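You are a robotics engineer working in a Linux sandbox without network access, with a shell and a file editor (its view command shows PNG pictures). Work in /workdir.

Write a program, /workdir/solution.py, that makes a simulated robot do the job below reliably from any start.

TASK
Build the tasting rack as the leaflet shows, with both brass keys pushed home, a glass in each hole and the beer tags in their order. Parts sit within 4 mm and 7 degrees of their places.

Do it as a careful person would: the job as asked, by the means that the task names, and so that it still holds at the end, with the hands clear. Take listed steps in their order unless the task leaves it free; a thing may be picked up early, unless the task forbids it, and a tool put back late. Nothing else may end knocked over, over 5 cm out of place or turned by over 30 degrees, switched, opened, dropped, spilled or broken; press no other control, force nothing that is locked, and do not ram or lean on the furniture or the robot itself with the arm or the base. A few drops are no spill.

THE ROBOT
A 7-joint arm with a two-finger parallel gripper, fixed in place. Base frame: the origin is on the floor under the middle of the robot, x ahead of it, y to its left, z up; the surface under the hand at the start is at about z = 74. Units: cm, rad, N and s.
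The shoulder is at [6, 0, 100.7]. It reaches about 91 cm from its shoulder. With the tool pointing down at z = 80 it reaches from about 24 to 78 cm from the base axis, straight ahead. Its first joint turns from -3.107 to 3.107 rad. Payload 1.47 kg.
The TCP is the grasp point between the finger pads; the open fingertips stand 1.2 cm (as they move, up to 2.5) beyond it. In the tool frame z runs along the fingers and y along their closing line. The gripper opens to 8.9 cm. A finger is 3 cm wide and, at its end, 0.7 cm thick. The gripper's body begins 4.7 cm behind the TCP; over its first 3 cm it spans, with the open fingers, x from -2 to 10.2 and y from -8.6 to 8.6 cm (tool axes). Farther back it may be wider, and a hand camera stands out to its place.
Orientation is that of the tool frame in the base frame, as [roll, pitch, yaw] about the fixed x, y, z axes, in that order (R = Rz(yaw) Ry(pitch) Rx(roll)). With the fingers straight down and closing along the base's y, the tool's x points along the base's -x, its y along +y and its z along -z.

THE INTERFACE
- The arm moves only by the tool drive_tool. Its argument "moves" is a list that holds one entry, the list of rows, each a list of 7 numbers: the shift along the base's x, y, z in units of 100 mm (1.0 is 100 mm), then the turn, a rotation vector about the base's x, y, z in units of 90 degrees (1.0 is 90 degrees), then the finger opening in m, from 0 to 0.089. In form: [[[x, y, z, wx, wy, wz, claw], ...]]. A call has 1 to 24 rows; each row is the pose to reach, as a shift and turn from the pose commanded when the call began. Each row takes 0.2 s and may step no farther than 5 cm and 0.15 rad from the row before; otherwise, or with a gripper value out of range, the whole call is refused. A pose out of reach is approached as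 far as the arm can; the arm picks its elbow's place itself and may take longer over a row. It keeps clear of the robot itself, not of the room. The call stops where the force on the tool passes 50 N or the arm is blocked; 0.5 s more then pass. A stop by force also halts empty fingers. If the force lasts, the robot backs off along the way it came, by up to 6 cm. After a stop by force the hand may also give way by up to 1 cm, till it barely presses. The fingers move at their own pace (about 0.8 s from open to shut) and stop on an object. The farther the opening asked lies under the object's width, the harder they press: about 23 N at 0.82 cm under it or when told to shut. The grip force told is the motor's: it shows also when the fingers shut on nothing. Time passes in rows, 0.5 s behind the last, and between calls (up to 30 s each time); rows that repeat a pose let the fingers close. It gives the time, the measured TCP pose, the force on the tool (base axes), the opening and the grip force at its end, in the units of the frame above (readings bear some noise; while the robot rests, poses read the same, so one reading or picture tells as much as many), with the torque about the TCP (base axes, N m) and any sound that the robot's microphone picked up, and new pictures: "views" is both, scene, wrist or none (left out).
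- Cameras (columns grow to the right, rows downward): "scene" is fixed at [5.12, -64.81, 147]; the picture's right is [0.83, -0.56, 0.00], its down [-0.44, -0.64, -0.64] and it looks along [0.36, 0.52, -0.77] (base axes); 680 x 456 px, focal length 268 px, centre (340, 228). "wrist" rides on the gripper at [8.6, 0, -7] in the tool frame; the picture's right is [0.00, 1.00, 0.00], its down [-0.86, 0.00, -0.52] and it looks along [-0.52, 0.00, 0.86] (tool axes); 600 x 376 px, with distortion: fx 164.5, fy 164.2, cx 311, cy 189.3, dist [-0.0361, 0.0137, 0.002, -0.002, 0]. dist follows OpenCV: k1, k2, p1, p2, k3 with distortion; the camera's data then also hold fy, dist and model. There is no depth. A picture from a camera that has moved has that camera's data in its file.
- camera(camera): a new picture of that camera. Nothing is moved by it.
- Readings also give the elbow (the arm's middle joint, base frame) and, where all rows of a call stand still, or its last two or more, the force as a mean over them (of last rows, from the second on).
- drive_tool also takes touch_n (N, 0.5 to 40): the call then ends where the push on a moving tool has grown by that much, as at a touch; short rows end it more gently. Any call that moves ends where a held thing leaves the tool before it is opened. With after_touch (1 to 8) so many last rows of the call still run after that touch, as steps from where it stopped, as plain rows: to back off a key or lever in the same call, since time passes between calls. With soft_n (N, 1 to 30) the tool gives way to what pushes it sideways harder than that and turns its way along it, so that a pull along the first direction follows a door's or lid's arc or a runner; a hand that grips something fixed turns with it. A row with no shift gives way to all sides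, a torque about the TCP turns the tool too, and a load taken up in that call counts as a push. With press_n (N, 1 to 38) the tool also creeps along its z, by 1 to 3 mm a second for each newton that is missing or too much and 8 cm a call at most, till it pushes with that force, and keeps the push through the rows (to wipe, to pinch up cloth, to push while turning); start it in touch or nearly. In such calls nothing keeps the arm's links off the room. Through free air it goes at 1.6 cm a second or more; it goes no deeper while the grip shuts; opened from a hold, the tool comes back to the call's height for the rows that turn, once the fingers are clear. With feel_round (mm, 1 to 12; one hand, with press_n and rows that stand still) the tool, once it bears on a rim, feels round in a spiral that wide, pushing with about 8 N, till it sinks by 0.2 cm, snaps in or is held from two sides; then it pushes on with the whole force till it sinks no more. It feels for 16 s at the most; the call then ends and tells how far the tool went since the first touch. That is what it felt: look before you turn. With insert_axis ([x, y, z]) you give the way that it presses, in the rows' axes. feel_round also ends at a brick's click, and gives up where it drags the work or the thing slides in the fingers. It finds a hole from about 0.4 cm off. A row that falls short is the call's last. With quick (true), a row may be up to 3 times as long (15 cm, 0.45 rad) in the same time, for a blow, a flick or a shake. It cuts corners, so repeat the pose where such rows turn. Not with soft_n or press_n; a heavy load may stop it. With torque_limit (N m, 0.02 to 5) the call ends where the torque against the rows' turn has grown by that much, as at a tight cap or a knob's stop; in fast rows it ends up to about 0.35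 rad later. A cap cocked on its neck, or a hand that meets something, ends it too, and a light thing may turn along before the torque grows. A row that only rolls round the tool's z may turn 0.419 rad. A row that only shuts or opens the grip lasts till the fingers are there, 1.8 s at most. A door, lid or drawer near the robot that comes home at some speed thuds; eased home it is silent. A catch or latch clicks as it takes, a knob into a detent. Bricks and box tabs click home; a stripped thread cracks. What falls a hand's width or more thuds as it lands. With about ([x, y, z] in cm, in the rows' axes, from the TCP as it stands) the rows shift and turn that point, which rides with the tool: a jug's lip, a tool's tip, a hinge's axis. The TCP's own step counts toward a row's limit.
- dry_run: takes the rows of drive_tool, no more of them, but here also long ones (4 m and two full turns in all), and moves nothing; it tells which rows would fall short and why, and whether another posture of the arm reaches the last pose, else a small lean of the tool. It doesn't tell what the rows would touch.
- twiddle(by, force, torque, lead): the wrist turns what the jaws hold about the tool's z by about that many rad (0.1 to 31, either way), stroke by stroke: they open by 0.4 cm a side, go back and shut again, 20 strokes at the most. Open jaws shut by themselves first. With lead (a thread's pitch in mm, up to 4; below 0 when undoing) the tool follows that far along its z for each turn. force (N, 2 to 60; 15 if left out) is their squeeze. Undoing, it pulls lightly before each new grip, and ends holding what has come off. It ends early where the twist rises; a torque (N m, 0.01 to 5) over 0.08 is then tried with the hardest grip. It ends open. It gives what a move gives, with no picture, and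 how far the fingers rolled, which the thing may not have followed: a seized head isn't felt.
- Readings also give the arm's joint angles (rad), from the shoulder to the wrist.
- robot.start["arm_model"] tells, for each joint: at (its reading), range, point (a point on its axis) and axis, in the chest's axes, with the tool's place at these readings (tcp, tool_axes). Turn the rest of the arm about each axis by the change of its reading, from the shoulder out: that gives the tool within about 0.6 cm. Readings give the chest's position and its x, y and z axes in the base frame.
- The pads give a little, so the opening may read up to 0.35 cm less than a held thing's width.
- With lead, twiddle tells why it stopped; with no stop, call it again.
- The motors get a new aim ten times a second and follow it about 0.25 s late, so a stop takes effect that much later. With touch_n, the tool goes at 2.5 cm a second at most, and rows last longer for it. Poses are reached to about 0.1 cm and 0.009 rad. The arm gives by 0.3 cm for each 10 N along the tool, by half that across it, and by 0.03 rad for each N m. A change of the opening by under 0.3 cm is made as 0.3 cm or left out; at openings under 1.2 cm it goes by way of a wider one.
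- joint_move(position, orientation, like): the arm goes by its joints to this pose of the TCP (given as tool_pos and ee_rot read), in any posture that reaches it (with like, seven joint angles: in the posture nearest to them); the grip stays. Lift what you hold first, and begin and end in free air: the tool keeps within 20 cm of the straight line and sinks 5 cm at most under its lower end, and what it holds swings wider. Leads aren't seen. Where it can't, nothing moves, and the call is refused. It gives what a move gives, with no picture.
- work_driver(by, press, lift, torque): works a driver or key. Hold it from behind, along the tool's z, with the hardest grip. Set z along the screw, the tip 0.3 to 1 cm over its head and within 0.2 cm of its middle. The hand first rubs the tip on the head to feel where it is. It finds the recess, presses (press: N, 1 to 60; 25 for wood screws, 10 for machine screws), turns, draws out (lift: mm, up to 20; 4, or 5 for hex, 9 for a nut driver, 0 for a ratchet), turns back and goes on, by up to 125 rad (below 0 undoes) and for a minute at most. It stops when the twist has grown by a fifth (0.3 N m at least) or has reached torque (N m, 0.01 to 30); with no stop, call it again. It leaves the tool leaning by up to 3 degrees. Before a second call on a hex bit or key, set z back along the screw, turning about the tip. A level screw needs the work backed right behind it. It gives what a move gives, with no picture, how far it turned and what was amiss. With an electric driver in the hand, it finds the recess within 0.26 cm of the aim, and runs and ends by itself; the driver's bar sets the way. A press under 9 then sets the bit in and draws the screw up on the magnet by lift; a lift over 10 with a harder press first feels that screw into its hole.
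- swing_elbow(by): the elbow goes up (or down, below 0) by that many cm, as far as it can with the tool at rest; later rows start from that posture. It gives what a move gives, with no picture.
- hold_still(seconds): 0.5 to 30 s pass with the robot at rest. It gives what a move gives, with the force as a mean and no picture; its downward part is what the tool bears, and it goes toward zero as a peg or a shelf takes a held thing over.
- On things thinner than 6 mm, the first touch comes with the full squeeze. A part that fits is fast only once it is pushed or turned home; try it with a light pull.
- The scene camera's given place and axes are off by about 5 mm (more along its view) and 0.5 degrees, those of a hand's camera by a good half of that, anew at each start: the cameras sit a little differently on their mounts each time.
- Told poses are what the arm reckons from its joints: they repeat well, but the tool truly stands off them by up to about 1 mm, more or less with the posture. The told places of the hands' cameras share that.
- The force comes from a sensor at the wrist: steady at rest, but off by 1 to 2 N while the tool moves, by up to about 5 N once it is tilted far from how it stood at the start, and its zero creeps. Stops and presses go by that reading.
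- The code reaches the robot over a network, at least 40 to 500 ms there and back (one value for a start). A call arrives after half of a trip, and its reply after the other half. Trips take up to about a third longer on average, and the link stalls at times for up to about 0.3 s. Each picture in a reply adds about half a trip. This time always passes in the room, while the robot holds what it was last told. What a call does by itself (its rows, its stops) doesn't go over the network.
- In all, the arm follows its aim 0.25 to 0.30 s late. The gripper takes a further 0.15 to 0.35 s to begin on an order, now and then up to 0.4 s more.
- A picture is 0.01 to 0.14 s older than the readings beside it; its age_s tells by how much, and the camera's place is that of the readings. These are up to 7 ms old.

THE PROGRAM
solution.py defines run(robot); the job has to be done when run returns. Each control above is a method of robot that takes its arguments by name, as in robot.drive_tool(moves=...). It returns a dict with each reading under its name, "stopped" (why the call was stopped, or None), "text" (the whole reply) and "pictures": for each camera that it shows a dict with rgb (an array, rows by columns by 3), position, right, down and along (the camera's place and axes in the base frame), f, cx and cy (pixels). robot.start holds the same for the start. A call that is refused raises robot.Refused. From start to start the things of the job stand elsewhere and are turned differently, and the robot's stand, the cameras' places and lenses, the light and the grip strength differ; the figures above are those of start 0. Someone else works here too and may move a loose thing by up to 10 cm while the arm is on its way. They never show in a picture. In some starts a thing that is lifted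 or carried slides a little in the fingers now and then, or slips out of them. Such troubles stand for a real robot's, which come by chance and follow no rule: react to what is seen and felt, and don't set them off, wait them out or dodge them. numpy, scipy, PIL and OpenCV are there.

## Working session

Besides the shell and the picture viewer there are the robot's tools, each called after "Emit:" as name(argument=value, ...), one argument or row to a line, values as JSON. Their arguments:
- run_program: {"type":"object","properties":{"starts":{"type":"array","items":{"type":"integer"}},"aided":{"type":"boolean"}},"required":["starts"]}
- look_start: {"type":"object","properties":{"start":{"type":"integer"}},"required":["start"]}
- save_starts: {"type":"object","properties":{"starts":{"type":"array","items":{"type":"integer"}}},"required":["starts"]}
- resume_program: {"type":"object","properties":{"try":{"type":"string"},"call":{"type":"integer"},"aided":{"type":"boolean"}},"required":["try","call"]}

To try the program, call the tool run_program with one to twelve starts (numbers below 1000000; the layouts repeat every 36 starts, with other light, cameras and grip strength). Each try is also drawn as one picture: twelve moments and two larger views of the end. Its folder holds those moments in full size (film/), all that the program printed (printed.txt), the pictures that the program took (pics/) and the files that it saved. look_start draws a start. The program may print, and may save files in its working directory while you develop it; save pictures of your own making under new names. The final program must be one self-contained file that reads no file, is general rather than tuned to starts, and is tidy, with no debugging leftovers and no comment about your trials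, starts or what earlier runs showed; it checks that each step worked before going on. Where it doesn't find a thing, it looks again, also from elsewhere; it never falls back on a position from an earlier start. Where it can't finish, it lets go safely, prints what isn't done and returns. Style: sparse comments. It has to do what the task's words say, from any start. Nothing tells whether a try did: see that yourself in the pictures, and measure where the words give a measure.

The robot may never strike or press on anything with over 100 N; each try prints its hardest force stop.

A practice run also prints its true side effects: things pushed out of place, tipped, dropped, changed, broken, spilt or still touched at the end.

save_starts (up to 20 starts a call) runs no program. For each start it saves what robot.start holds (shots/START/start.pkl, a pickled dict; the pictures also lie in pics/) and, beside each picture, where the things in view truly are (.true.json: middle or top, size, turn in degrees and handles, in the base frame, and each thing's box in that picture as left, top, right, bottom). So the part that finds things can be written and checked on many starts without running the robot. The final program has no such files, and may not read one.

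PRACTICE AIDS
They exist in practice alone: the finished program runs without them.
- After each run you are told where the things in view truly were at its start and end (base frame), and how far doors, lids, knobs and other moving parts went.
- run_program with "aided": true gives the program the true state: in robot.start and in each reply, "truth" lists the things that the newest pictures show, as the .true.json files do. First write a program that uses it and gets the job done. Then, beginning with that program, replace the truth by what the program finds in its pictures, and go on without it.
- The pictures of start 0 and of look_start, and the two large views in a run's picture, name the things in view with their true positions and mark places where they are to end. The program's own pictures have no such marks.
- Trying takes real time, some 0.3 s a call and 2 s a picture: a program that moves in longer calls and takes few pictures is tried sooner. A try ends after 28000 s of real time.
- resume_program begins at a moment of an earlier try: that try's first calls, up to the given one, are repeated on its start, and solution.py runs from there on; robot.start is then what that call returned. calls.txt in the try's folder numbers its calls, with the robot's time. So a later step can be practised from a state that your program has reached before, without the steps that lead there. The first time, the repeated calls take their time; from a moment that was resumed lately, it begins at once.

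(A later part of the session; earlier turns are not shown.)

Emit:
run_program(
  starts=[146,148,150,159,145,169,179,163,173,157,164,144],
  aided=true,
)

```text
start 146: the program ran to its end; ended at 718 s after 344 calls; force stops 0; side effects: none; picture: runs/027_start146/film.png
truly, at the start (base frame, cm): flight paddle middle [55.0, 24.3, 75.1], turned 140.0 degrees; rack leg middle [27.6, 49.3, 78.9], turned -48.0 degrees; brass key middle [85.9, 13.0, 74.9], turned 15.0 degrees; rack leg middle [35.1, 56.0, 78.9], turned -48.0 degrees; brass key middle [74.4, -7.7, 74.9], turned -100.0 degrees; glass deck middle [32.5, 28.0, 74.6], turned -45.0 degrees; flight glass middle [34.2, 13.8, 78.8], turned 15.0 degrees; pilsner tag middle [39.2, 50.3, 76.6], turned -48.0 degrees; flight glass middle [64.4, -6.8, 78.8], turned 103.0 degrees; wheat tag middle [29.8, 41.9, 76.6], turned -48.0 degrees; flight glass middle [69.6, -15.3, 78.8], turned 140.0 degrees; pale ale tag middle [42.3, 53.1, 76.6], turned -48.0 degrees; flight glass middle [88.1, -0.1, 78.8], turned -17.0 degrees; amber tag middle [32.9, 44.7, 76.6], turned -48.0 degrees; flight glass middle [77.5, 3.1, 78.8], turned 63.0 degrees; stout tag middle [36.0, 47.5, 76.6], turned -48.0 degrees
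truly, at the end (base frame, cm): flight paddle middle [55.0, 24.3, 75.0], turned 140.0 degrees; rack leg middle [43.0, 31.9, 79.4], turned 140.0 degrees; brass key middle [42.8, 32.1, 82.0], turned 140.0 degrees; rack leg middle [69.5, 9.4, 79.4], turned 140.0 degrees; glass deck middle [56.2, 20.7, 80.5], turned -40.0 degrees; flight glass middle [46.8, 28.7, 80.9], turned -40.0 degrees; pilsner tag middle [69.8, 17.5, 77.0], turned 140.0 degrees; flight glass middle [51.6, 24.6, 80.9], turned 80.0 degrees; wheat tag middle [65.1, 21.5, 77.0], turned 140.0 degrees; flight glass middle [56.3, 20.7, 80.9], turned 133.0 degrees; pale ale tag middle [60.4, 25.6, 77.0], turned 140.0 degrees; flight glass middle [65.7, 12.6, 80.9], turned -42.0 degrees; amber tag middle [55.6, 29.5, 77.0], turned 140.0 degrees; flight glass middle [61.0, 16.6, 80.9], turned 43.0 degrees; stout tag middle [50.9, 33.6, 77.0], turned 139.0 degrees; slotted block middle [34.0, 49.7, 74.8], turned -48.0 degrees
Trouble: the wheat tag slipped out of the fingers

start 148: the program ran to its end; ended at 537 s after 276 calls; force stops 0; side effects: none; picture: runs/027_start148/film.png
truly, at the start (base frame, cm): flight paddle middle [56.3, 34.6, 75.1], turned -41.0 degrees; rack leg middle [25.5, 58.4, 78.9], turned -41.0 degrees; brass key middle [43.4, 16.4, 74.9], turned -111.0 degrees; rack leg middle [32.0, 66.0, 78.9], turned -41.0 degrees; brass key middle [55.4, 1.1, 74.9], turned 7.0 degrees; glass deck middle [43.4, 26.0, 74.6], turned -45.0 degrees; flight glass middle [70.0, -2.4, 78.8], turned 118.0 degrees; pilsner tag middle [36.8, 60.8, 76.6], turned -41.0 degrees; flight glass middle [86.5, -0.3, 78.8], turned 80.0 degrees; wheat tag middle [28.5, 51.2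, 76.6], turned -41.0 degrees; flight glass middle [65.8, 4.9, 78.8], turned 132.0 degrees; pale ale tag middle [39.5, 64.0, 76.6], turned -41.0 degrees; flight glass middle [86.4, 21.3, 78.8], turned 79.0 degrees; amber tag middle [31.3, 54.4, 76.6], turned -41.0 degrees; flight glass middle [75.5, 11.2, 78.8], turned 78.0 degrees; stout tag middle [34.0, 57.6, 76.6], turned -41.0 degrees
truly, at the end (base frame, cm): flight paddle middle [56.3, 34.6, 75.0], turned -41.0 degrees; rack leg middle [68.2, 26.9, 79.4], turned -41.0 degrees; brass key middle [68.5, 26.7, 82.1], turned -41.0 degrees; rack leg middle [42.2, 49.9, 79.4], turned -41.0 degrees; brass key middle [42.0, 50.0, 82.0], turned 139.0 degrees; glass deck middle [55.3, 38.4, 80.5], turned 139.0 degrees; flight glass middle [59.9, 34.2, 80.9], turned 107.0 degrees; pilsner tag middle [41.7, 41.8, 77.0], turned -41.0 degrees; flight glass middle [50.7, 42.5, 80.9], turned 53.0 degrees; wheat tag middle [46.3, 37.7, 77.0], turned -41.0 degrees; flight glass middle [64.6, 30.2, 80.9], turned 106.0 degrees; pale ale tag middle [51.0, 33.5, 77.0], turned -41.0 degrees; flight glass middle [46.0, 46.5, 80.9], turned 67.0 degrees; amber tag middle [55.6, 29.4, 77.0], turned -42.0 degrees; flight glass middle [55.4, 38.4, 80.9], turned 37.0 degrees; stout tag middle [60.3, 25.4, 77.0], turned -41.0 degrees

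start 150: the program ran to its end; ended at 627 s after 332 calls; force stops 0; side effects: none; picture: runs/027_start150/film.png
truly, at the start (base frame, cm): flight paddle middle [53.6, 33.3, 75.1], turned -39.0 degrees; rack leg middle [20.7, 56.1, 78.9], turned -32.0 degrees; brass key middle [79.0, 6.0, 74.9], turned -87.0 degrees; rack leg middle [26.1, 64.5, 78.9], turned -32.0 degrees; brass key middle [71.7, 8.9, 74.9], turned 141.0 degrees; glass deck middle [44.1, 15.8, 74.6], turned -31.0 degrees; flight glass middle [65.7, -0.4, 78.8], turned -82.0 degrees; pilsner tag middle [31.6, 60.1, 76.6], turned -32.0 degrees; flight glass middle [72.5, -5.8, 78.8], turned -60.0 degrees; wheat tag middle [24.8, 49.5, 76.6], turned -32.0 degrees; flight glass middle [88.1, 0.5, 78.8], turned 156.0 degrees; pale ale tag middle [33.8, 63.7, 76.6], turned -32.0 degrees; flight glass middle [67.0, -16.3, 78.8], turned 161.0 degrees; amber tag middle [27.1, 53.0, 76.6], turned -32.0 degrees; flight glass middle [82.1, -11.1, 78.8], turned 159.0 degrees; stout tag middle [29.3, 56.6, 76.6], turned -32.0 degrees
truly, at the end (base frame, cm): flight paddle middle [53.6, 33.3, 75.0], turned -39.0 degrees; rack leg middle [65.7, 25.9, 79.4], turned -39.0 degrees; brass key middle [65.9, 25.8, 82.0], turned -39.0 degrees; rack leg middle [38.9, 48.0, 79.4], turned -40.0 degrees; brass key middle [38.7, 48.1, 82.0], turned 140.0 degrees; glass deck middle [52.3, 36.9, 80.5], turned 141.0 degrees; flight glass middle [61.9, 29.0, 80.9], turned -94.0 degrees; pilsner tag middle [38.8, 39.9, 77.0], turned -40.0 degrees; flight glass middle [52.3, 37.0, 80.9], turned -85.0 degrees; wheat tag middle [43.5, 36.0, 77.0], turned -39.0 degrees; flight glass middle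 [42.8, 44.8, 80.9], turned 162.0 degrees; pale ale tag middle [48.3, 32.1, 77.0], turned -39.0 degrees; flight glass middle [57.2, 33.0, 80.9], turned 151.0 degrees; amber tag middle [53.0, 28.1, 77.0], turned -39.0 degrees; flight glass middle [47.6, 41.0, 80.9], turned 148.0 degrees; stout tag middle [57.8, 24.2, 77.0], turned -39.0 degrees
Trouble: the glass has been moved
Trouble: the glass slipped out of the fingers

start 159: the program ran to its end; ended at 592 s after 308 calls; force stops 0; side effects: none; picture: runs/027_start159/film.png
truly, at the start (base frame, cm): flight paddle middle [53.7, 38.1, 75.1], turned -46.0 degrees; rack leg middle [14.1, 51.0, 78.9], turned -39.0 degrees; brass key middle [81.6, 29.6, 74.9], turned -19.0 degrees; rack leg middle [20.5, 58.7, 78.9], turned -39.0 degrees; brass key middle [63.7, 4.0, 74.9], turned 140.0 degrees; glass deck middle [43.9, 27.0, 74.6], turned -50.0 degrees; flight glass middle [69.7, 8.0, 78.8], turned -154.0 degrees; pilsner tag middle [25.4, 53.7, 76.6], turned -39.0 degrees; flight glass middle [79.1, -2.3, 78.8], turned 15.0 degrees; wheat tag middle [17.4, 43.9, 76.6], turned -39.0 degrees; flight glass middle [42.3, 13.0, 78.8], turned 93.0 degrees; pale ale tag middle [28.0, 56.9, 76.6], turned -39.0 degrees; flight glass middle [76.3, 13.2, 78.8], turned 140.0 degrees; amber tag middle [20.1, 47.2, 76.6], turned -39.0 degrees; flight glass middle [78.5, 35.9, 78.8], turned -52.0 degrees; stout tag middle [22.7, 50.4, 76.6], turned -39.0 degrees
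truly, at the end (base frame, cm): flight paddle middle [53.7, 38.1, 75.0], turned -46.0 degrees; rack leg middle [65.0, 29.5, 79.4], turned -46.0 degrees; brass key middle [65.1, 29.3, 82.1], turned -46.0 degrees; rack leg middle [40.6, 54.3, 79.4], turned -46.0 degrees; brass key middle [40.5, 54.5, 82.0], turned 134.0 degrees; glass deck middle [52.8, 42.0, 80.5], turned 134.0 degrees; flight glass middle [57.2, 37.5, 80.9], turned 176.0 degrees; pilsner tag middle [39.6, 46.2, 77.0], turned -46.0 degrees; flight glass middle [48.4, 46.5, 80.9], turned 135.0 degrees; wheat tag middle [43.9, 41.9, 77.0], turned -46.0 degrees; flight glass middle [61.5, 33.0, 80.9], turned 47.0 degrees; pale ale tag middle [48.3, 37.4, 77.0], turned -46.0 degrees; flight glass middle [52.9, 41.9, 80.9], turned 95.0 degrees; amber tag middle [52.6, 33.0, 77.0], turned -46.0 degrees; flight glass middle [44.1, 50.9, 80.9], turned 7.0 degrees; stout tag middle [56.9, 28.6, 77.0], turned -46.0 degrees

start 145: the program ran to its end; ended at 585 s after 276 calls; force stops 0; side effects: none; picture: runs/027_start145/film.png
truly, at the start (base frame, cm): flight paddle middle [62.9, -8.5, 75.1], turned -85.0 degrees; rack leg middle [54.4, 32.3, 78.9], turned -105.0 degrees; brass key middle [49.9, -47.2, 74.9], turned 15.0 degrees; rack leg middle [64.0, 29.8, 78.9], turned -105.0 degrees; brass key middle [40.6, -39.3, 74.9], turned -6.0 degrees; glass deck middle [49.4, -4.9, 74.6], turned -89.0 degrees; flight glass middle [48.0, -30.2, 78.8], turned -52.0 degrees; pilsner tag middle [61.4, 23.2, 76.6], turned -105.0 degrees; flight glass middle [58.4, -42.8, 78.8], turned 36.0 degrees; wheat tag middle [49.3, 26.5, 76.6], turned -105.0 degrees; flight glass middle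 [49.7, -38.9, 78.8], turned 26.0 degrees; pale ale tag middle [65.5, 22.1, 76.6], turned -105.0 degrees; flight glass middle [79.5, -32.8, 78.8], turned 54.0 degrees; amber tag middle [53.3, 25.4, 76.6], turned -105.0 degrees; flight glass middle [42.9, -51.0, 78.8], turned 73.0 degrees; stout tag middle [57.4, 24.3, 76.6], turned -105.0 degrees
truly, at the end (base frame, cm): flight paddle middle [62.9, -8.5, 75.0], turned -85.0 degrees; rack leg middle [66.2, -22.4, 79.4], turned -85.0 degrees; brass key middle [66.2, -22.6, 82.0], turned -85.0 degrees; rack leg middle [62.9, 12.2, 79.4], turned -85.0 degrees; brass key middle [62.9, 12.5, 82.0], turned 95.0 degrees; glass deck middle [64.5, -5.1, 80.5], turned 96.0 degrees; flight glass middle [65.7, -17.4, 80.9], turned -92.0 degrees; pilsner tag middle [57.1, 6.7, 77.0], turned -84.0 degrees; flight glass middle [64.0, 1.1, 80.9], turned 11.0 degrees; wheat tag middle [57.7, 0.5, 77.0], turned -85.0 degrees; flight glass middle [65.2, -11.2, 80.9], turned 2.0 degrees; pale ale tag middle [58.3, -5.6, 77.0], turned -84.0 degrees; flight glass middle [63.4, 7.3, 80.9], turned 150.0 degrees; amber tag middle [58.8, -11.8, 77.0], turned -85.0 degrees; flight glass middle [64.6, -5.0, 80.9], turned 64.0 degrees; stout tag middle [59.4, -18.0, 77.0], turned -84.0 degrees

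start 169: the program ran to its end; ended at 655 s after 287 calls; force stops 0; side effects: none; picture: runs/027_start169/film.png
truly, at the start (base frame, cm): flight paddle middle [51.3, 35.3, 75.1], turned 138.0 degrees; rack leg middle [19.6, 65.1, 78.9], turned -66.0 degrees; brass key middle [33.8, 11.9, 74.9], turned 32.0 degrees; rack leg middle [28.7, 69.2, 78.9], turned -66.0 degrees; brass key middle [55.2, 15.9, 74.9], turned -49.0 degrees; glass deck middle [34.2, 28.4, 74.6], turned -47.0 degrees; flight glass middle [68.7, -0.2, 78.8], turned 83.0 degrees; pilsner tag middle [30.8, 62.4, 76.6], turned -66.0 degrees; flight glass middle [73.0, 12.1, 78.8], turned 125.0 degrees; wheat tag middle [19.3, 57.4, 76.6], turned -66.0 degrees; flight glass middle [57.0, 5.4, 78.8], turned -85.0 degrees; pale ale tag middle [34.6, 64.1, 76.6], turned -66.0 degrees; flight glass middle [65.6, -10.0, 78.8], turned -130.0 degrees; amber tag middle [23.1, 59.0, 76.6], turned -66.0 degrees; flight glass middle [79.3, 18.4, 78.8], turned -40.0 degrees; stout tag middle [26.9, 60.7, 76.6], turned -66.0 degrees
truly, at the end (base frame, cm): flight paddle middle [51.3, 35.3, 75.0], turned 138.0 degrees; rack leg middle [39.5, 43.2, 79.4], turned 138.0 degrees; brass key middle [65.5, 19.8, 82.1], turned -42.0 degrees; rack leg middle [65.3, 20.0, 79.4], turned 138.0 degrees; brass key middle [39.3, 43.4, 82.0], turned 138.0 degrees; glass deck middle [52.4, 31.5, 80.5], turned -42.0 degrees; flight glass middle [52.4, 31.7, 80.9], turned 56.0 degrees; pilsner tag middle [66.0, 28.1, 77.0], turned 138.0 degrees; flight glass middle [57.0, 27.5, 80.9], turned 83.0 degrees; wheat tag middle [61.4, 32.2, 77.0], turned 138.0 degrees; flight glass middle [43.3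, 39.9, 80.9], turned -112.0 degrees; pale ale tag middle [56.7, 36.4, 77.0], turned 138.0 degrees; flight glass middle [47.9, 35.8, 80.9], turned -142.0 degrees; amber tag middle [52.1, 40.5, 77.0], turned 138.0 degrees; flight glass middle [61.6, 23.3, 80.9], turned -67.0 degrees; stout tag middle [47.5, 44.6, 77.0], turned 138.0 degrees

start 179: the program ran to its end; ended at 702 s after 325 calls; force stops 0; side effects: none; picture: runs/027_start179/film.png
truly, at the start (base frame, cm): flight paddle middle [52.1, 31.8, 75.1], turned 140.0 degrees; rack leg middle [9.6, 49.4, 78.9], turned -19.0 degrees; brass key middle [51.7, -3.0, 74.9], turned 162.0 degrees; rack leg middle [12.8, 58.9, 78.9], turned -19.0 degrees; brass key middle [72.2, -4.5, 74.9], turned -161.0 degrees; glass deck middle [35.3, 21.0, 74.6], turned -39.0 degrees; flight glass middle [65.6, -11.9, 78.8], turned 53.0 degrees; pilsner tag middle [19.2, 55.8, 76.6], turned -19.0 degrees; flight glass middle [85.0, -1.5, 78.8], turned -166.0 degrees; wheat tag middle [15.1, 43.9, 76.6], turned -19.0 degrees; flight glass middle [58.3, 7.2, 78.8], turned -116.0 degrees; pale ale tag middle [20.5, 59.8, 76.6], turned -19.0 degrees; flight glass middle [77.9, 3.2, 78.8], turned -130.0 degrees; amber tag middle [16.5, 47.9, 76.6], turned -19.0 degrees; flight glass middle [87.3, 19.6, 78.8], turned 50.0 degrees; stout tag middle [17.8, 51.9, 76.6], turned -19.0 degrees
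truly, at the end (base frame, cm): flight paddle middle [52.1, 31.8, 75.0], turned 140.0 degrees; rack leg middle [40.0, 39.2, 79.4], turned 141.0 degrees; brass key middle [66.9, 16.9, 82.0], turned -40.0 degrees; rack leg middle [66.7, 17.1, 79.4], turned 140.0 degrees; brass key middle [39.8, 39.4, 82.0], turned 140.0 degrees; glass deck middle [53.4, 28.2, 80.5], turned -40.0 degrees; flight glass middle [48.6, 32.1, 80.9], turned 45.0 degrees; pilsner tag middle [67.0, 25.2, 77.0], turned 140.0 degrees; flight glass middle [58.1, 24.3, 80.9], turned 169.0 degrees; wheat tag middle [62.2, 29.2, 77.0], turned 140.0 degrees; flight glass middle [43.8, 36.1, 80.9], turned -157.0 degrees; pale ale tag middle [57.5, 33.1, 77.0], turned 140.0 degrees; flight glass middle [53.4, 28.2, 80.9], turned -156.0 degrees; amber tag middle [52.7, 37.1, 77.0], turned 141.0 degrees; flight glass middle [62.9, 20.2, 80.9], turned 35.0 degrees; stout tag middle [47.9, 41.0, 77.0], turned 141.0 degrees
Trouble: the glass slipped out of the fingers

start 163: the program ran to its end; ended at 578 s after 288 calls; force stops 0; side effects: none; picture: runs/027_start163/film.png
truly, at the start (base frame, cm): flight paddle middle [52.0, 32.8, 75.1], turned -42.0 degrees; rack leg middle [10.0, 44.6, 78.9], turned -40.0 degrees; brass key middle [67.6, 9.1, 74.9], turned 81.0 degrees; rack leg middle [16.5, 52.2, 78.9], turned -40.0 degrees; brass key middle [75.3, 10.2, 74.9], turned -84.0 degrees; glass deck middle [41.2, 21.2, 74.6], turned -37.0 degrees; flight glass middle [60.9, 1.1, 78.8], turned -73.0 degrees; pilsner tag middle [21.3, 47.1, 76.6], turned -40.0 degrees; flight glass middle [78.8, -10.3, 78.8], turned -51.0 degrees; wheat tag middle [13.2, 37.5, 76.6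], turned -40.0 degrees; flight glass middle [42.3, 5.0, 78.8], turned 70.0 degrees; pale ale tag middle [24.0, 50.3, 76.6], turned -40.0 degrees; flight glass middle [85.1, 16.1, 78.8], turned 27.0 degrees; amber tag middle [15.9, 40.7, 76.6], turned -40.0 degrees; flight glass middle [55.2, -7.7, 78.8], turned -144.0 degrees; stout tag middle [18.6, 43.9, 76.6], turned -40.0 degrees
truly, at the end (base frame, cm): flight paddle middle [52.0, 32.8, 75.0], turned -42.0 degrees; rack leg middle [63.8, 24.9, 79.4], turned -42.0 degrees; brass key middle [64.0, 24.8, 82.1], turned -42.0 degrees; rack leg middle [37.9, 48.0, 79.4], turned -42.0 degrees; brass key middle [37.7, 48.2, 82.1], turned 138.0 degrees; glass deck middle [50.8, 36.5, 80.5], turned 138.0 degrees; flight glass middle [50.9, 36.5, 80.9], turned -100.0 degrees; pilsner tag middle [37.4, 40.0, 77.0], turned -42.0 degrees; flight glass middle [46.2, 40.7, 80.9], turned -63.0 degrees; wheat tag middle [42.0, 35.9, 77.0], turned -42.0 degrees; flight glass middle [60.2, 28.3, 80.9], turned 28.0 degrees; pale ale tag middle [46.6, 31.8, 77.0], turned -42.0 degrees; flight glass middle [41.5, 44.7, 80.9], turned 120.0 degrees; amber tag middle [51.3, 27.6, 77.0], turned -42.0 degrees; flight glass middle [55.5, 32.4, 80.9], turned -156.0 degrees; stout tag middle [55.8, 23.6, 77.0], turned -42.0 degrees

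start 173: the program ran to its end; ended at 771 s after 376 calls; force stops 0; side effects: none; picture: runs/027_start173/film.png
truly, at the start (base frame, cm): flight paddle middle [43.1, -12.7, 75.1], turned -92.0 degrees; rack leg middle [41.6, 31.1, 78.9], turned -96.0 degrees; brass key middle [29.4, -32.8, 74.9], turned 96.0 degrees; rack leg middle [51.5, 30.0, 78.9], turned -96.0 degrees; brass key middle [59.7, -53.5, 74.9], turned -30.0 degrees; glass deck middle [26.5, 5.2, 74.6], turned -92.0 degrees; flight glass middle [27.9, -25.8, 78.8], turned -81.0 degrees; pilsner tag middle [50.0, 23.1, 76.6], turned -96.0 degrees; flight glass middle [45.1, -63.4, 78.8], turned 1.0 degrees; wheat tag middle [37.4, 24.5, 76.6], turned -96.0 degrees; flight glass middle [47.7, -47.3, 78.8], turned 163.0 degrees; pale ale tag middle [54.1, 22.7, 76.6], turned -96.0 degrees; flight glass middle [63.0, -42.8, 78.8], turned 80.0 degrees; amber tag middle [41.6, 24.1, 76.6], turned -96.0 degrees; flight glass middle [39.8, -54.0, 78.8], turned 78.0 degrees; stout tag middle [45.8, 23.6, 76.6], turned -96.0 degrees
truly, at the end (base frame, cm): flight paddle middle [43.1, -12.7, 75.0], turned -92.0 degrees; rack leg middle [44.7, -26.8, 79.4], turned -92.0 degrees; brass key middle [44.7, -27.1, 82.0], turned -92.0 degrees; rack leg middle [45.9, 7.9, 79.4], turned -92.0 degrees; brass key middle [45.9, 8.1, 82.1], turned 88.0 degrees; glass deck middle [45.3, -9.4, 80.5], turned 88.0 degrees; flight glass middle [44.8, -21.8, 80.9], turned -113.0 degrees; pilsner tag middle [39.3, 3.2, 77.0], turned -92.0 degrees; flight glass middle [45.7, 2.9, 80.9], turned 119.0 degrees; wheat tag middle [39.1, -3.0, 77.0], turned -92.0 degrees; flight glass middle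 [45.0, -15.6, 80.9], turned 131.0 degrees; pale ale tag middle [38.9, -9.2, 77.0], turned -92.0 degrees; flight glass middle [45.6, -3.2, 80.9], turned 45.0 degrees; amber tag middle [38.7, -15.5, 77.0], turned -92.0 degrees; flight glass middle [45.3, -9.4, 80.9], turned 60.0 degrees; stout tag middle [38.5, -21.6, 77.0], turned -92.0 degrees
Trouble: the deck slipped out of the fingers
Trouble: the glass has been moved
Trouble: the key slipped out of the fingers

start 157: the program ran to its end; ended at 694 s after 383 calls; force stops 0; side effects: none; picture: runs/027_start157/film.png
truly, at the start (base frame, cm): flight paddle middle [45.9, -18.6, 75.1], turned -90.0 degrees; rack leg middle [40.1, 22.4, 78.9], turned -71.0 degrees; brass key middle [25.9, -31.2, 74.9], turned 165.0 degrees; rack leg middle [49.5, 25.6, 78.9], turned -71.0 degrees; brass key middle [56.8, -45.8, 74.9], turned 124.0 degrees; glass deck middle [33.6, -12.8, 74.6], turned -90.0 degrees; flight glass middle [49.5, -64.2, 78.8], turned 26.0 degrees; pilsner tag middle [51.1, 18.7, 76.6], turned -71.0 degrees; flight glass middle [33.6, -39.6, 78.8], turned -130.0 degrees; wheat tag middle [39.1, 14.6, 76.6], turned -71.0 degrees; flight glass middle [31.4, -50.8, 78.8], turned -117.0 degrees; pale ale tag middle [55.0, 20.1, 76.6], turned -71.0 degrees; flight glass middle [46.6, -49.2, 78.8], turned -1.0 degrees; amber tag middle [43.1, 16.0, 76.6], turned -71.0 degrees; flight glass middle [73.6, -45.3, 78.8], turned -149.0 degrees; stout tag middle [47.1, 17.4, 76.6], turned -71.0 degrees
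truly, at the end (base frame, cm): flight paddle middle [45.9, -18.6, 75.0], turned -90.0 degrees; rack leg middle [47.8, -32.7, 79.4], turned -91.0 degrees; brass key middle [47.8, -32.9, 82.1], turned -91.0 degrees; rack leg middle [48.1, 2.1, 79.4], turned -91.0 degrees; brass key middle [48.0, 2.3, 82.0], turned 89.0 degrees; glass deck middle [47.9, -15.3, 80.5], turned 89.0 degrees; flight glass middle [48.0, -9.1, 80.9], turned 6.0 degrees; pilsner tag middle [41.7, -2.9, 77.0], turned -90.0 degrees; flight glass middle [47.8, -27.7, 80.9], turned -146.0 degrees; wheat tag middle [41.6, -9.1, 77.0], turned -91.0 degrees; flight glass middle [48.0, -21.5, 80.9], turned -133.0 degrees; pale ale tag middle [41.6, -15.3, 77.0], turned -90.0 degrees; flight glass middle [48.0, -15.3, 80.9], turned -31.0 degrees; amber tag middle [41.5, -21.5, 77.0], turned -90.0 degrees; flight glass middle [48.1, -2.9, 80.9], turned 165.0 degrees; stout tag middle [41.4, -27.7, 77.0], turned -90.0 degrees
Trouble: the leg does not go in

start 164: the program ran to its end; ended at 532 s after 267 calls; force stops 0; side effects: none; picture: runs/027_start164/film.png
truly, at the start (base frame, cm): flight paddle middle [47.1, -16.3, 75.1], turned -89.0 degrees; rack leg middle [41.9, 24.4, 78.9], turned -96.0 degrees; brass key middle [35.6, -58.5, 74.9], turned 110.0 degrees; rack leg middle [51.8, 23.4, 78.9], turned -96.0 degrees; brass key middle [37.3, -18.5, 74.9], turned 80.0 degrees; glass deck middle [29.2, -6.9, 74.6], turned -94.0 degrees; flight glass middle [61.9, -44.1, 78.8], turned -99.0 degrees; pilsner tag middle [50.3, 16.6, 76.6], turned -96.0 degrees; flight glass middle [34.8, -41.0, 78.8], turned 115.0 degrees; wheat tag middle [37.8, 17.8, 76.6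], turned -96.0 degrees; flight glass middle [65.0, -57.1, 78.8], turned 56.0 degrees; pale ale tag middle [54.5, 16.1, 76.6], turned -96.0 degrees; flight glass middle [39.8, -49.1, 78.8], turned -101.0 degrees; amber tag middle [42.0, 17.4, 76.6], turned -96.0 degrees; flight glass middle [47.2, -60.3, 78.8], turned -68.0 degrees; stout tag middle [46.2, 17.0, 76.6], turned -96.0 degrees
truly, at the end (base frame, cm): flight paddle middle [47.1, -16.3, 75.0], turned -89.0 degrees; rack leg middle [49.3, -30.3, 79.4], turned -89.0 degrees; brass key middle [48.9, 4.7, 82.0], turned 91.0 degrees; rack leg middle [49.0, 4.5, 79.4], turned -89.0 degrees; brass key middle [49.3, -30.5, 82.1], turned -89.0 degrees; glass deck middle [49.2, -12.9, 80.5], turned 91.0 degrees; flight glass middle [49.2, -12.8, 80.9], turned -124.0 degrees; pilsner tag middle [42.6, -0.6, 77.0], turned -89.0 degrees; flight glass middle [49.3, -25.4, 80.9], turned 101.0 degrees; wheat tag middle [42.7, -6.8, 77.0], turned -89.0 degrees; flight glass middle [49.0, -0.5, 80.9], turned 58.0 degrees; pale ale tag middle [42.8, -13.0, 77.0], turned -89.0 degrees; flight glass middle [49.2, -19.1, 80.9], turned -116.0 degrees; amber tag middle [42.8, -19.2, 77.0], turned -89.0 degrees; flight glass middle [49.2, -6.6, 80.9], turned -83.0 degrees; stout tag middle [42.9, -25.4, 77.0], turned -89.0 degrees

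start 144: the program ran to its end; ended at 591 s after 271 calls; force stops 0; side effects: none; picture: runs/027_start144/film.png
truly, at the start (base frame, cm): flight paddle middle [46.3, 2.3, 75.1], turned -88.0 degrees; rack leg middle [45.8, 49.1, 78.9], turned -113.0 degrees; brass key middle [58.2, -7.0, 74.9], turned 56.0 degrees; rack leg middle [55.0, 45.2, 78.9], turned -113.0 degrees; brass key middle [35.6, -21.8, 74.9], turned 105.0 degrees; glass deck middle [30.3, 11.6, 74.6], turned -91.0 degrees; flight glass middle [46.2, -38.6, 78.8], turned -157.0 degrees; pilsner tag middle [51.6, 39.0, 76.6], turned -113.0 degrees; flight glass middle [26.7, -28.9, 78.8], turned 7.0 degrees; wheat tag middle [40.0, 43.9, 76.6], turned -113.0 degrees; flight glass middle [48.3, -28.6, 78.8], turned -18.0 degrees; pale ale tag middle [55.4, 37.4, 76.6], turned -113.0 degrees; flight glass middle [69.9, -29.8, 78.8], turned -89.0 degrees; amber tag middle [43.8, 42.3, 76.6], turned -113.0 degrees; flight glass middle [61.2, -25.0, 78.8], turned 139.0 degrees; stout tag middle [47.7, 40.7, 76.6], turned -113.0 degrees
truly, at the end (base frame, cm): flight paddle middle [46.3, 2.3, 75.0], turned -88.0 degrees; rack leg middle [48.8, -11.6, 79.4], turned -88.0 degrees; brass key middle [47.5, 23.3, 82.0], turned 92.0 degrees; rack leg middle [47.5, 23.1, 79.4], turned -88.0 degrees; brass key middle [48.8, -11.9, 82.1], turned -88.0 degrees; glass deck middle [48.1, 5.7, 80.5], turned 92.0 degrees; flight glass middle [48.2, 5.7, 80.9], turned -30.0 degrees; pilsner tag middle [41.3, 17.8, 77.0], turned -88.0 degrees; flight glass middle [48.6, -6.7, 80.9], turned -2.0 degrees; wheat tag middle [41.6, 11.7, 77.0], turned -88.0 degrees; flight glass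 middle [48.4, -0.5, 80.9], turned -61.0 degrees; pale ale tag middle [41.8, 5.5, 77.0], turned -88.0 degrees; flight glass middle [47.7, 18.2, 80.9], turned 4.0 degrees; amber tag middle [42.0, -0.7, 77.0], turned -88.0 degrees; flight glass middle [47.9, 11.9, 80.9], turned -113.0 degrees; stout tag middle [42.3, -6.9, 77.0], turned -88.0 degrees
```

```bash
cd /workdir && OMP_NUM_THREADS=1 python3 verdict.py 027; for d in runs/027_*; do echo $d $(grep " home \|confirm key" $d/notes.txt | tail -4 | awk '{print $2=="home" ? $3 : $4" "$5}'); done; grep -n "TROUBLE" -B32 runs/027_start157/notes.txt | cut -c1-170 | head -80
```

```text
027_start144 worst 0.16 OK t=590
027_start145 worst 0.22 OK t=585
027_start146 worst 0.14 OK t=717
027_start148 worst 0.31 OK t=537
027_start150 worst 0.24 OK t=627
027_start157 worst 0.22 OK t=694
027_start159 worst 0.23 OK t=592
027_start163 worst 0.20 OK t=578
027_start164 worst 0.32 OK t=532
027_start169 worst 0.14 OK t=654
027_start173 worst 0.19 OK t=770
027_start179 worst 0.17 OK t=702
runs/027_start144 0.027 True 0.029 -0.012 True 0.048
runs/027_start145 0.07 True 0.047 -0.058 True 0.006
runs/027_start146 0.043 True 0.007 0.059 True 0.042
runs/027_start148 0.019 True 0.064 0.027 True 0.062
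runs/027_start150 0.062 True 0.052 0.033 True 0.043
runs/027_start157 -0.018 True 0.067 0.044 True 0.061
runs/027_start159 0.013 True 0.061 -0.02 True 0.054
runs/027_start163 0.078 True 0.023 -0.024 True 0.045
runs/027_start164 -0.012 True 0.037 0.027 True 0.095
runs/027_start169 0.071 True 0.04 -0.059 True 0.066
runs/027_start173 0.02 True 0.059 0.002 True 0.061
runs/027_start179 0.067 True 0.039 -0.022 True 0.042
61-49 pick leg [40.019 22.282 75.579] 2.909 1.2 [ 0.58  40.673 82.471 -0.249  0.     0.   ]
62-50 travel 10 [ 0.58  40.673 86.971 -0.249  0.     0.   ] [-0.035 -0.077  0.614  2.416  0.059  0.792  0.204] None
63-51 fit block [-0.01   0.047  0.002 -0.     0.     0.002] 0.931 590
64-51 fit leg [-0.008 -0.016  0.     0.     0.     0.   ] 0.742 95
65-54 grip 1.2 [ 0.2 -0.1  0. ] (np.float64(0.05093048368945281), np.float64(0.003041503919787121))
66-55 lift 1.2 [ 0.2 -0.2 -0.3] None
67-56 travel 20 [-0.666 53.071 86.603  0.659  0.    -0.   ] [-0.508  0.319 -0.169  1.939  0.063  0.888 -0.702] None
68-57 inhand leg [-0.079  0.041 -0.016 -0.    -0.002  0.   ] 0.496 66
69-57 fit paddle [-0.004  0.021  0.009  0.    -0.    -0.001] 0.994 334
70-59 lower [-0.002 -0.017  1.304] [ 0.2 -0.3  0.3] stopped in row 11: the force o
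71-62 lower [ 0.023 -0.007  1.474] [ 0.2 -0.3  0.7] stopped in row 9: the force on
72-62 slid 0.424
73-64 travel 3 [-0.666 53.038 87.036  0.657  0.     0.   ] [-0.557  0.309 -0.117  1.939  0.049  0.897 -0.691] None
74-65 inhand leg [-0.034  0.01   0.005  0.001 -0.002 -0.001] 0.594 79
75-65 fit paddle [-0.     0.028  0.01   0.    -0.    -0.001] 0.997 337
76-68 lower [-0.018  0.049  0.993] [ 0.  -0.2  0.5] stopped in row 14: the force o
77-71 lower [ 0.032 -0.     1.003] [ 0.2 -0.2  0.5] stopped in row 5: the force on
78-74 lower [-0.028  0.048  1.013] [ 0.  -0.2  1. ] stopped in row 6: the force on
79-77 lower [-0.007  0.009  0.983] [-0.1  0.1  0.9] stopped in row 6: the force on
80-80 lower [0.021 0.019 0.993] [ 0.2 -0.5  0.7] stopped in row 6: the force on
81-83 lower [-0.037  0.03   1.003] [ 0.  -0.2  0.2] stopped in row 5: the force on
82-86 lower [ 0.001 -0.012  0.973] [ 0.1 -0.4  0.7] stopped in row 5: the force on
83-89 lower [ 0.021 -0.     0.983] [-0.2 -0.2  0.5] stopped in row 6: the force on
84-92 lower [-0.027  0.008  0.993] [-0.1 -0.1  0.7] stopped in row 5: the force on
85-95 lower [0.058 0.011 1.013] [ 0.6 -0.7  0.6] stopped in row 6: the force on
86-98 lower [ 0.046 -0.004  0.993] [ 0.3 -0.5  0.6] stopped in row 5: the force on
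87-101 lower [0.009 0.011 0.993] [ 0.2 -0.4  0.6] stopped in row 6: the force on
88-104 lower [0.045 0.046 1.033] [ 0.2 -0.2  0.7] stopped in row 5: the force on
89-107 lower [-0.023  0.001  0.993] [-0.1 -0.2  0.8] stopped in row 5: the force on
90-110 lower [-0.013  0.036  0.993] [ 0.  -0.1  0.8] stopped in row 6: the force on
91-113 lower [0.014 0.009 1.043] [ 0.4 -0.4  0.2] stopped in row 4: the force on
92-116 lower [-0.07  -0.001  1.023] [-0.2 -0.4  0.6] stopped in row 6: the force on
93:118 TROUBLE the leg does not go in None
```

```bash
cd /workdir
cp -r src src_027; ./build.sh final; python3 unused.py; grep -n "log(\|log_state\|truth\|open(\|TODO\|pickle" solution.py; awk 'length>140' solution.py | wc -l; cat src/a_base.py src/b_parts.py src/c_fit.py src/c2_shapes.py | grep -v -E '^\s*log\('
```

```text
1945 solution.py
unused def run
long lines 19 142
[]
525:    r, g, b = np.moveaxis(np.log(np.maximum(rgb, 0) + 8), -1, 0)
660:        layer, seen = plan.lay(view, np.log(view.rgb.min(2) + 8))
1
"""Builds the tasting rack: legs, deck, brass keys, beer tags, glasses. Units: cm, rad, N."""
import collections
import functools
import itertools

import cv2
import numpy as np
from scipy import ndimage
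from scipy.optimize import linear_sum_assignment
from scipy.spatial import cKDTree
from scipy.spatial.transform import Rotation

X, Y, Z = np.eye(3)


def turn(vec):
    return cv2.Rodrigues(np.asarray(vec, float))[0]


def turn_of(R):
    return Rotation.from_matrix(R[:3, :3]).as_rotvec()


def frame(pos=(0, 0, 0), R=None):
    T = np.eye(4)
    T[:3, 3] = pos
    if R is not None:
        T[:3, :3] = R
    return T


def flat(x, y, z, yaw):
    return frame((x, y, z), turn(Z * yaw))


def nudge(v):
    return frame(v[:3], turn(v[3:6]))


def inv(T):
    return frame(-T[:3, :3].T @ T[:3, 3], T[:3, :3].T)


def apply(T, P):
    return np.asarray(P, float) @ T[:3, :3].T + T[:3, 3]


def shifted(T, d):
    return frame(T[:3, 3] + d, T[:3, :3])


def yaw_of(T):
    return np.arctan2(T[1, 0], T[0, 0])


def wrap(a, period=2 * np.pi):
    return (a + period / 2) % period - period / 2


def norm(v):
    return np.sqrt(np.square(v).sum(-1))


def unit(v):
    return v / (norm(v)[..., None] + 1e-12)


MOUNT = frame((8.62, 0, -6.97), np.array([[0, -0.8554, -0.5179], [1, 0, 0], [0, -0.5179, 0.8554]]))


def tip_depth(width):
    """How far the fingertips stand beyond the TCP; they swing on 5.5 cm links."""
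    return np.sqrt(5.5 ** 2 - (width / 2 - 0.9) ** 2) - 3.0


def hand_outline(width):
    """Convex pieces of the hand, in the tool frame, that cover it in the wrist picture."""
    tip, half = tip_depth(width), width / 2
    pieces = [[(x, y, z) for x in (-3.6, 3.6) for y in (-6.2, 6.2) for z in (-4.4, -7.5)]]
    for s in (-1, 1):
        knuckle = [(x, s * (half + y), tip - 4.4) for x in (-1.9, 1.9) for y in (-0.3, 2.6)]
        pieces.append(knuckle + [(x, s * (half + y), tip + z) for x, z in ((-1.9, -1), (1.9, -1), (-1.3, .35), (1.3, .35))
                                 for y in (-0.3, 1.1)])
        pieces.append(knuckle + [(x, s * y, -7.2) for x in (-1.9, 1.9) for y in (3, half + 5)])
    return [np.array(p, float) for p in pieces]


def skin(lo, hi, step):
    """Points on the faces of a box."""
    grid = np.stack(np.meshgrid(*[np.linspace(a, b, int((b - a) / step) + 2) for a, b in zip(lo, hi)]), -1).reshape(-1, 3)
    return grid[(np.isclose(grid, lo) | np.isclose(grid, hi)).any(1)]


def glass_radius(height):
    return 1.95 + 0.65 * height / 9.5


class Shape:
    """A part as sampled edges, each with its two faces, and as boxes that hide what is behind."""

    def __init__(self, step):
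        self.step, self.rows, self.boxes, self.round = step, [], [], False

    def edge(self, a, b, n1, n2, w1, w2, rim=0.12):
        a, b = np.array(a, float), np.array(b, float)
        length = norm(b - a)
        rim = min(rim, length / 3)
        count = max(2, int(length / self.step))
        for s in np.linspace(rim, length - rim, count):
            self.rows.append([*(a + (b - a) * s / length), *unit(b - a), *n1, *n2, w1, w2])
        return self

    def box(self, lo, hi, skip=(), solid=True):
        """skip names the faces whose edges are left out, such as 'z-'."""
        ends = np.array([lo, hi], float)
        size = ends[1] - ends[0]
        for i, j in ((1, 2), (0, 2), (0, 1)):
            for si, sj in itertools.product((0, 1), repeat=2):
                if "xyz"[i] + "-+"[si] in skip or "xyz"[j] + "-+"[sj] in skip:
                    continue
                a, b = ends.copy()
                a[i] = b[i] = ends[si, i]
                a[j] = b[j] = ends[sj, j]
                self.edge(a, b, np.eye(3)[i] * (2 * si - 1), np.eye(3)[j] * (2 * sj - 1), size[j], size[i])
        if solid:
            self.boxes.append(ends)
        return self

    def slot(self, x, y, z, dx, dy):
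        for s in (-1, 1):
            self.edge((x - dx / 2, y + s * dy / 2, z), (x + dx / 2, y + s * dy / 2, z), Z, Z, 9, 9)
            self.edge((x + s * dx / 2, y - dy / 2, z), (x + s * dx / 2, y + dy / 2, z), Z, Z, 9, 9)
        return self

    def ring(self, x, y, z, r):
        for a in np.linspace(0, 2 * np.pi, int(2 * np.pi * r / self.step), endpoint=False):
            c, s = np.cos(a), np.sin(a)
            self.rows.append([x + r * c, y + r * s, z, -s, c, 0, *Z, *Z, 9, 9])
        return self

    def done(self):
        self.P, self.T, self.N1, self.N2, self.W = np.split(np.array(self.rows), [3, 6, 9, 12], axis=1)
        self.skin = self.surface(1.5)
        self.middle, self.size = (self.skin.min(0) + self.skin.max(0)) / 2, norm(np.ptp(self.skin, axis=0))
        return self

    def surface(self, step, inset=0.0):
        points = np.vstack([skin(lo + inset, hi - inset, step) for lo, hi in self.boxes])
        if self.round:
            points[:, :2] = unit(points[:, :2]) * (glass_radius(points[:, 2:]) - inset)
        return points


def hidden(P, solids):
    """Which points lie behind one of the (pose, box) solids; all in the camera's frame."""
    out = np.zeros(len(P), bool)
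    for T, (lo, hi) in solids:
        back = inv(T)
        eye = back[:3, 3]
        d = apply(back, P) - eye
        d[np.abs(d) < 1e-9] = 1e-9
        a, b = (lo - eye) / d, (hi - eye) / d
        enter, leave = np.minimum(a, b).max(1), np.maximum(a, b).min(1)
        out |= (enter < np.minimum(leave, 1)) & (leave > 0)
    return out


def solids_of(shape, T, grow=0.0):
    return [(T, box + np.array([[-grow], [grow]])) for box in shape.boxes]


class View:
    """One picture. told is the camera's pose as the robot gives it."""

    def __init__(self, pic, width):
        self.rgb = np.asarray(pic["rgb"], np.float32)
        self.told = frame(pic["position"], Rotation.from_matrix(
            np.array([pic["right"], pic["down"], pic["along"]]).T).as_matrix())
        self.pose = self.told
        self.f = np.array([pic["f"], pic.get("fy", pic["f"])])
        self.c = np.array([pic["cx"], pic["cy"]])
        self.dist = np.array(pic.get("dist", np.zeros(5)), float)
        self.free = np.ones(self.rgb.shape[:2], np.uint8)
        self.mask_hand(width)

    def pixels(self, P):
        z = np.maximum(P[:, 2], 0.05)
        x, y = np.clip(P[:, 0] / z, -3, 3), np.clip(P[:, 1] / z, -3, 3)
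        k1, k2, p1, p2, k3 = self.dist
        r2 = x * x + y * y
        g = 1 + r2 * (k1 + r2 * (k2 + r2 * k3))
        return self.c + self.f * np.stack([x * g + 2 * p1 * x * y + p2 * (r2 + 2 * x * x),
                                           y * g + p1 * (r2 + 2 * y * y) + 2 * p2 * x * y], -1)

    def mask_hand(self, width):
        for corners in hand_outline(width):
            uv = self.pixels(apply(inv(MOUNT), corners))
            cv2.fillConvexPoly(self.free, cv2.convexHull(np.round(uv).astype(np.int32)), 0)

    def shows(self, uv, margin=3):
        h, w = self.free.shape
        u, v = np.round(uv).astype(int).T
        inside = (u >= margin) & (u < w - margin) & (v >= margin) & (v < h - margin)
        return inside & (self.free[np.clip(v, 0, h - 1), np.clip(u, 0, w - 1)] > 0)

    def sample(self, uv, image=None):
        uv = uv.astype(np.float32)
        return cv2.remap(self.rgb if image is None else image.astype(np.float32), uv[..., 0], uv[..., 1],
                         cv2.INTER_CUBIC if image is None else cv2.INTER_LINEAR, borderMode=cv2.BORDER_REPLICATE)

    def at(self, points, image):
        """The image's values at points of the room, and which of the points are in view."""
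        P = apply(inv(self.pose), points.reshape(-1, 3))
        uv, shape = self.pixels(P), points.shape[:-1]
        seen = self.shows(uv) & (P[:, 2] > 0.42 * norm(P))
        return self.sample(uv.reshape(-1, shape[-1], 2), image).reshape(shape + image.shape[2:]), seen.reshape(shape)


def visible_edges(view, shape, T, solids, masked=True):
    """The edge samples that should show clearly: indices, pixels and image normals. Faces of no width show only as an outline."""
    P, R = apply(T, shape.P), T[:3, :3]
    sight = unit(P)
    facing = np.stack([-(sight * (n @ R.T)).sum(1) for n in (shape.N1, shape.N2)], 1)
    breadth = facing * shape.W * view.f[0] / norm(P)[:, None]
    sliver = (breadth > 0.4) & (breadth < 2.5)
    uv = view.pixels(P)
    along = view.pixels(P + 0.01 * shape.T @ R.T) - uv
    ok = np.where(shape.W[:, 0] > 0, (breadth.max(1) > 2.5) & ~sliver.any(1), facing.prod(1) < 0) & (sight[:, 2] > 0.42)
    ok &= norm(along) > 0.002 * view.f[0] / norm(P)
    ok &= view.shows(uv) if masked else (uv > 3).all(1) & (uv < np.array(view.free.shape[::-1]) - 4).all(1)
    idx = np.flatnonzero(ok)
    idx = idx[~hidden(P[idx], solids_of(shape, T, -0.03) * (not shape.round) + solids)]
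    along = unit(along[idx])
    return idx, uv[idx], np.c_[-along[:, 1], along[:, 0]]


def seek_edges(view, uv, normal, reach):
    """How far along each normal the likeliest edge lies, and its contrast."""
    s = np.arange(-reach - 1.5, reach + 1.51, 0.25)
    side = np.c_[normal[:, 1], -normal[:, 0]]
    line = uv[:, None] + s[None, :, None] * normal[:, None]
    profile = sum(view.sample(line + k * side[:, None]) for k in (-1, 0, 1)) / 3
    level = profile.mean(2)
    slope = norm(profile[:, 6:] - profile[:, :-6]) / np.sqrt(40 + level.mean(1, keepdims=True))
    s = s[3:-3]
    peak = (slope[:, 1:-1] >= slope[:, :-2]) & (slope[:, 1:-1] > slope[:, 2:])
    score = peak * np.sqrt(slope[:, 1:-1]) * np.exp(-0.5 * (s[1:-1] / (0.8 * reach + 0.5)) ** 2)
    k, rows = score.argmax(1) + 1, np.arange(len(uv))
    a, b, c = (slope[rows, k + d] for d in (-1, 0, 1))
    offset = s[k] + 0.125 * (a - c) / np.minimum(a - 2 * b + c, -1e-6)
    return offset, b * (score.max(1) > 0)


class Sight:
    """A shape in a view; place maps the unknowns to its pose in the camera's frame."""

    def __init__(self, view, shape, place, solids=(), masked=True):
        self.view, self.shape, self.place, self.solids, self.masked = view, shape, place, list(solids), masked


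class Fit:
    """Least squares of model edges against picture edges, with a prior of the given spread about zero."""

    def __init__(self, sights, spread, reaches=(5, 3, 2, 1.5, 1.5), x=None):
        self.sights, self.spread = sights, np.array(spread, float)
        self.x = np.zeros(len(spread)) if x is None else np.array(x, float)
        for reach in reaches:
            self.step(reach)

    def step(self, reach):
        J, r, w = [np.zeros((0, len(self.x)))], [[]], [[]]
        for s in self.sights:
            T = s.place(self.x)
            idx, uv, normal = visible_edges(s.view, s.shape, T, s.solids, s.masked)
            if not len(idx):
                continue
            offset, contrast = seek_edges(s.view, uv, normal, reach)
            jac = np.zeros((len(idx), len(self.x)))
            for k, d in enumerate(np.eye(len(self.x)) * 1e-4):
                moved = s.place(self.x + d)
                if not np.array_equal(moved, T):
                    jac[:, k] = ((s.view.pixels(apply(moved, s.shape.P[idx])) - uv) * normal).sum(1) / 1e-4
            J.append(jac)
            r.append(offset)
            w.append(np.clip((contrast - 0.5) / 2.0, 0, 1))
        J, r, w = np.vstack(J), np.concatenate(r), np.concatenate(w)
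        prior, dx = 1 / self.spread ** 2, np.zeros(len(self.x))
        for scale in np.geomspace(reach, max(0.35, reach / 5), 6):
            weight = w / (1 + ((r - J @ dx) / scale) ** 2) ** 2
            dx = np.linalg.solve((J.T * weight) @ J + np.diag(prior), (J.T * weight) @ r - prior * self.x)
        self.x = self.x + dx
        self.matches = int(((np.abs(r - J @ dx) < 0.7) & (w > 0.1)).sum())
        self.samples, self.share = len(r), self.matches / max(len(r), 1)


def paddle_shape():
    s = Shape(0.6).box((-19.6, -6, -2.1), (19.6, 6, 0), skip=["z-"])
    s.boxes.append(np.array([(19.6, -1.9, -2.1), (26.2, 1.9, 0)]))
    s.step = 0.25
    for x in (-LEG_X, LEG_X):
        s.slot(x, ROW_Y, 0, 1.3, 3.7)
    for x in PLACES_X:
        s.slot(x, TAG_Y, 0, 4.7, 0.8)
    return s.done()


def deck_shape():
    s = Shape(0.6).box((-19.8, -3, -1.2), (19.8, 3, 0), skip=["z-"])
    s.step = 0.25
    for x in (-LEG_X, LEG_X):
        s.slot(x, 0, 0, 1.34, 3.1)
    s.step = 0.5
    for x in PLACES_X:
        s.ring(x, 0, 0, 2.44)
    return s.done()


def leg_shape():
    s = Shape(0.2).box((-0.6, -2.8, 0), (0.6, 2.8, 3.8))
    s.box((-0.6, -1.5, 3.8), (0.6, 1.5, 7.1), skip=["z-", "z+"])
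    s.box((-0.45, -1.35, 7.1), (0.45, 1.35, 7.55), skip=["z-"])
    s.box((-0.6, -1.8, -1.05), (0.6, 1.8, 0), skip=["z+"])
    return s.done()


def key_shape():
    s = Shape(0.12).box((0.35, -0.7, 0), (1.75, 0.7, 1.9))
    s.box((-1.45, -0.4, 0), (0.35, 0.4, 0.8), skip=["x-", "x+"])
    s.boxes[-1][0, 0] = -1.75
    return s.done()


def glass_shape():
    s = Shape(0.4).ring(0, 0, GLASS_HEIGHT, 2.5)
    for a in np.radians(np.arange(0, 360, 15)):
        left, out, right = (turn(Z * (a + d)) @ unit(np.array([1, 0, -0.068])) for d in np.radians([-7.5, 0, 7.5]))
        s.edge(*(out * (1, 1, 0) * glass_radius(z) + Z * z for z in (0, GLASS_HEIGHT)), left, right, 0, 0, 0.5)
    s.boxes, s.round = [np.array([(-2.6, -2.6, 0), (2.6, 2.6, GLASS_HEIGHT)])], True
    return s.done()


def leaflet_shape():
    s = Shape(1.0).box((-21, 0, 0), (21, 26, 0.01), skip=["z-", "y+"])
    s.boxes = [np.array([(-21, 0, -0.6), (21, 31, 0)])]
    return s.done()


LEG_X, ROW_Y, TAG_Y, PLACES_X = 17.4, 2.0, -4.4, 6.2 * np.arange(-2, 3)
GLASS_HEIGHT, LEAFLET_LEAN = 9.5, frame((0, 0, 0.25), turn(X * np.pi / 3))
PADDLE, DECK, LEG, KEY, GLASS, LEAFLET = paddle_shape(), deck_shape(), leg_shape(), key_shape(), glass_shape(), leaflet_shape()
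BLOCK = Shape(0.6).box((-7, -10, -1.6), (7, 10, 0), skip=["z-"]).done()
TAG = Shape(0.15).box((-2.3, -0.35, 0), (2.3, 0.35, 4.2)).done()
```

```bash
cd /workdir && awk 'length>135 {print FILENAME": "FNR": "length": "$0}' solution.py; grep -n "#" solution.py
```

```text
solution.py: 820: 140:             alike[likely] = hidden(P[likely] * 4, solids_in(view, [t for t in others if t.shape.size < 12 or t.shape is thing.shape], 0.15))
solution.py: 828: 136:         blurred = ndimage.gaussian_filter(np.maximum(self.votes, 0), 0.15 * self.shape.size / self.cell, mode="constant") * ~self.afloat
solution.py: 846: 137:             turned = Rotation.from_rotvec(random.normal(size=middles.shape) * step * np.array([tilting, tilting, 1])).as_matrix() @ turns
solution.py: 1166: 139:             found.append((*self.match(thing, views, known + [(0.05, p) for p in spot_fallen_deck(views, spot, yaw_of(thing.last))]), None))
solution.py: 1604: 142:         movable = [t for t in table.others(thing, table.deck) if t in table.parts and (t.base is not table.paddle or t.shape in (TAG, GLASS))]
solution.py: 1845: 140:         fixed = [table.paddle, table.leaflet] + [Thing("", step.things[0].shape, table.paddle.pose @ step.place) for step in self.steps[:3]]
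1255:# For fallen parts: the boxes whose faces take the pads, each with its closing axis, and the sides that a part rests on.
1839:        # A stray part may have knocked the keys back by less than a picture shows.
```

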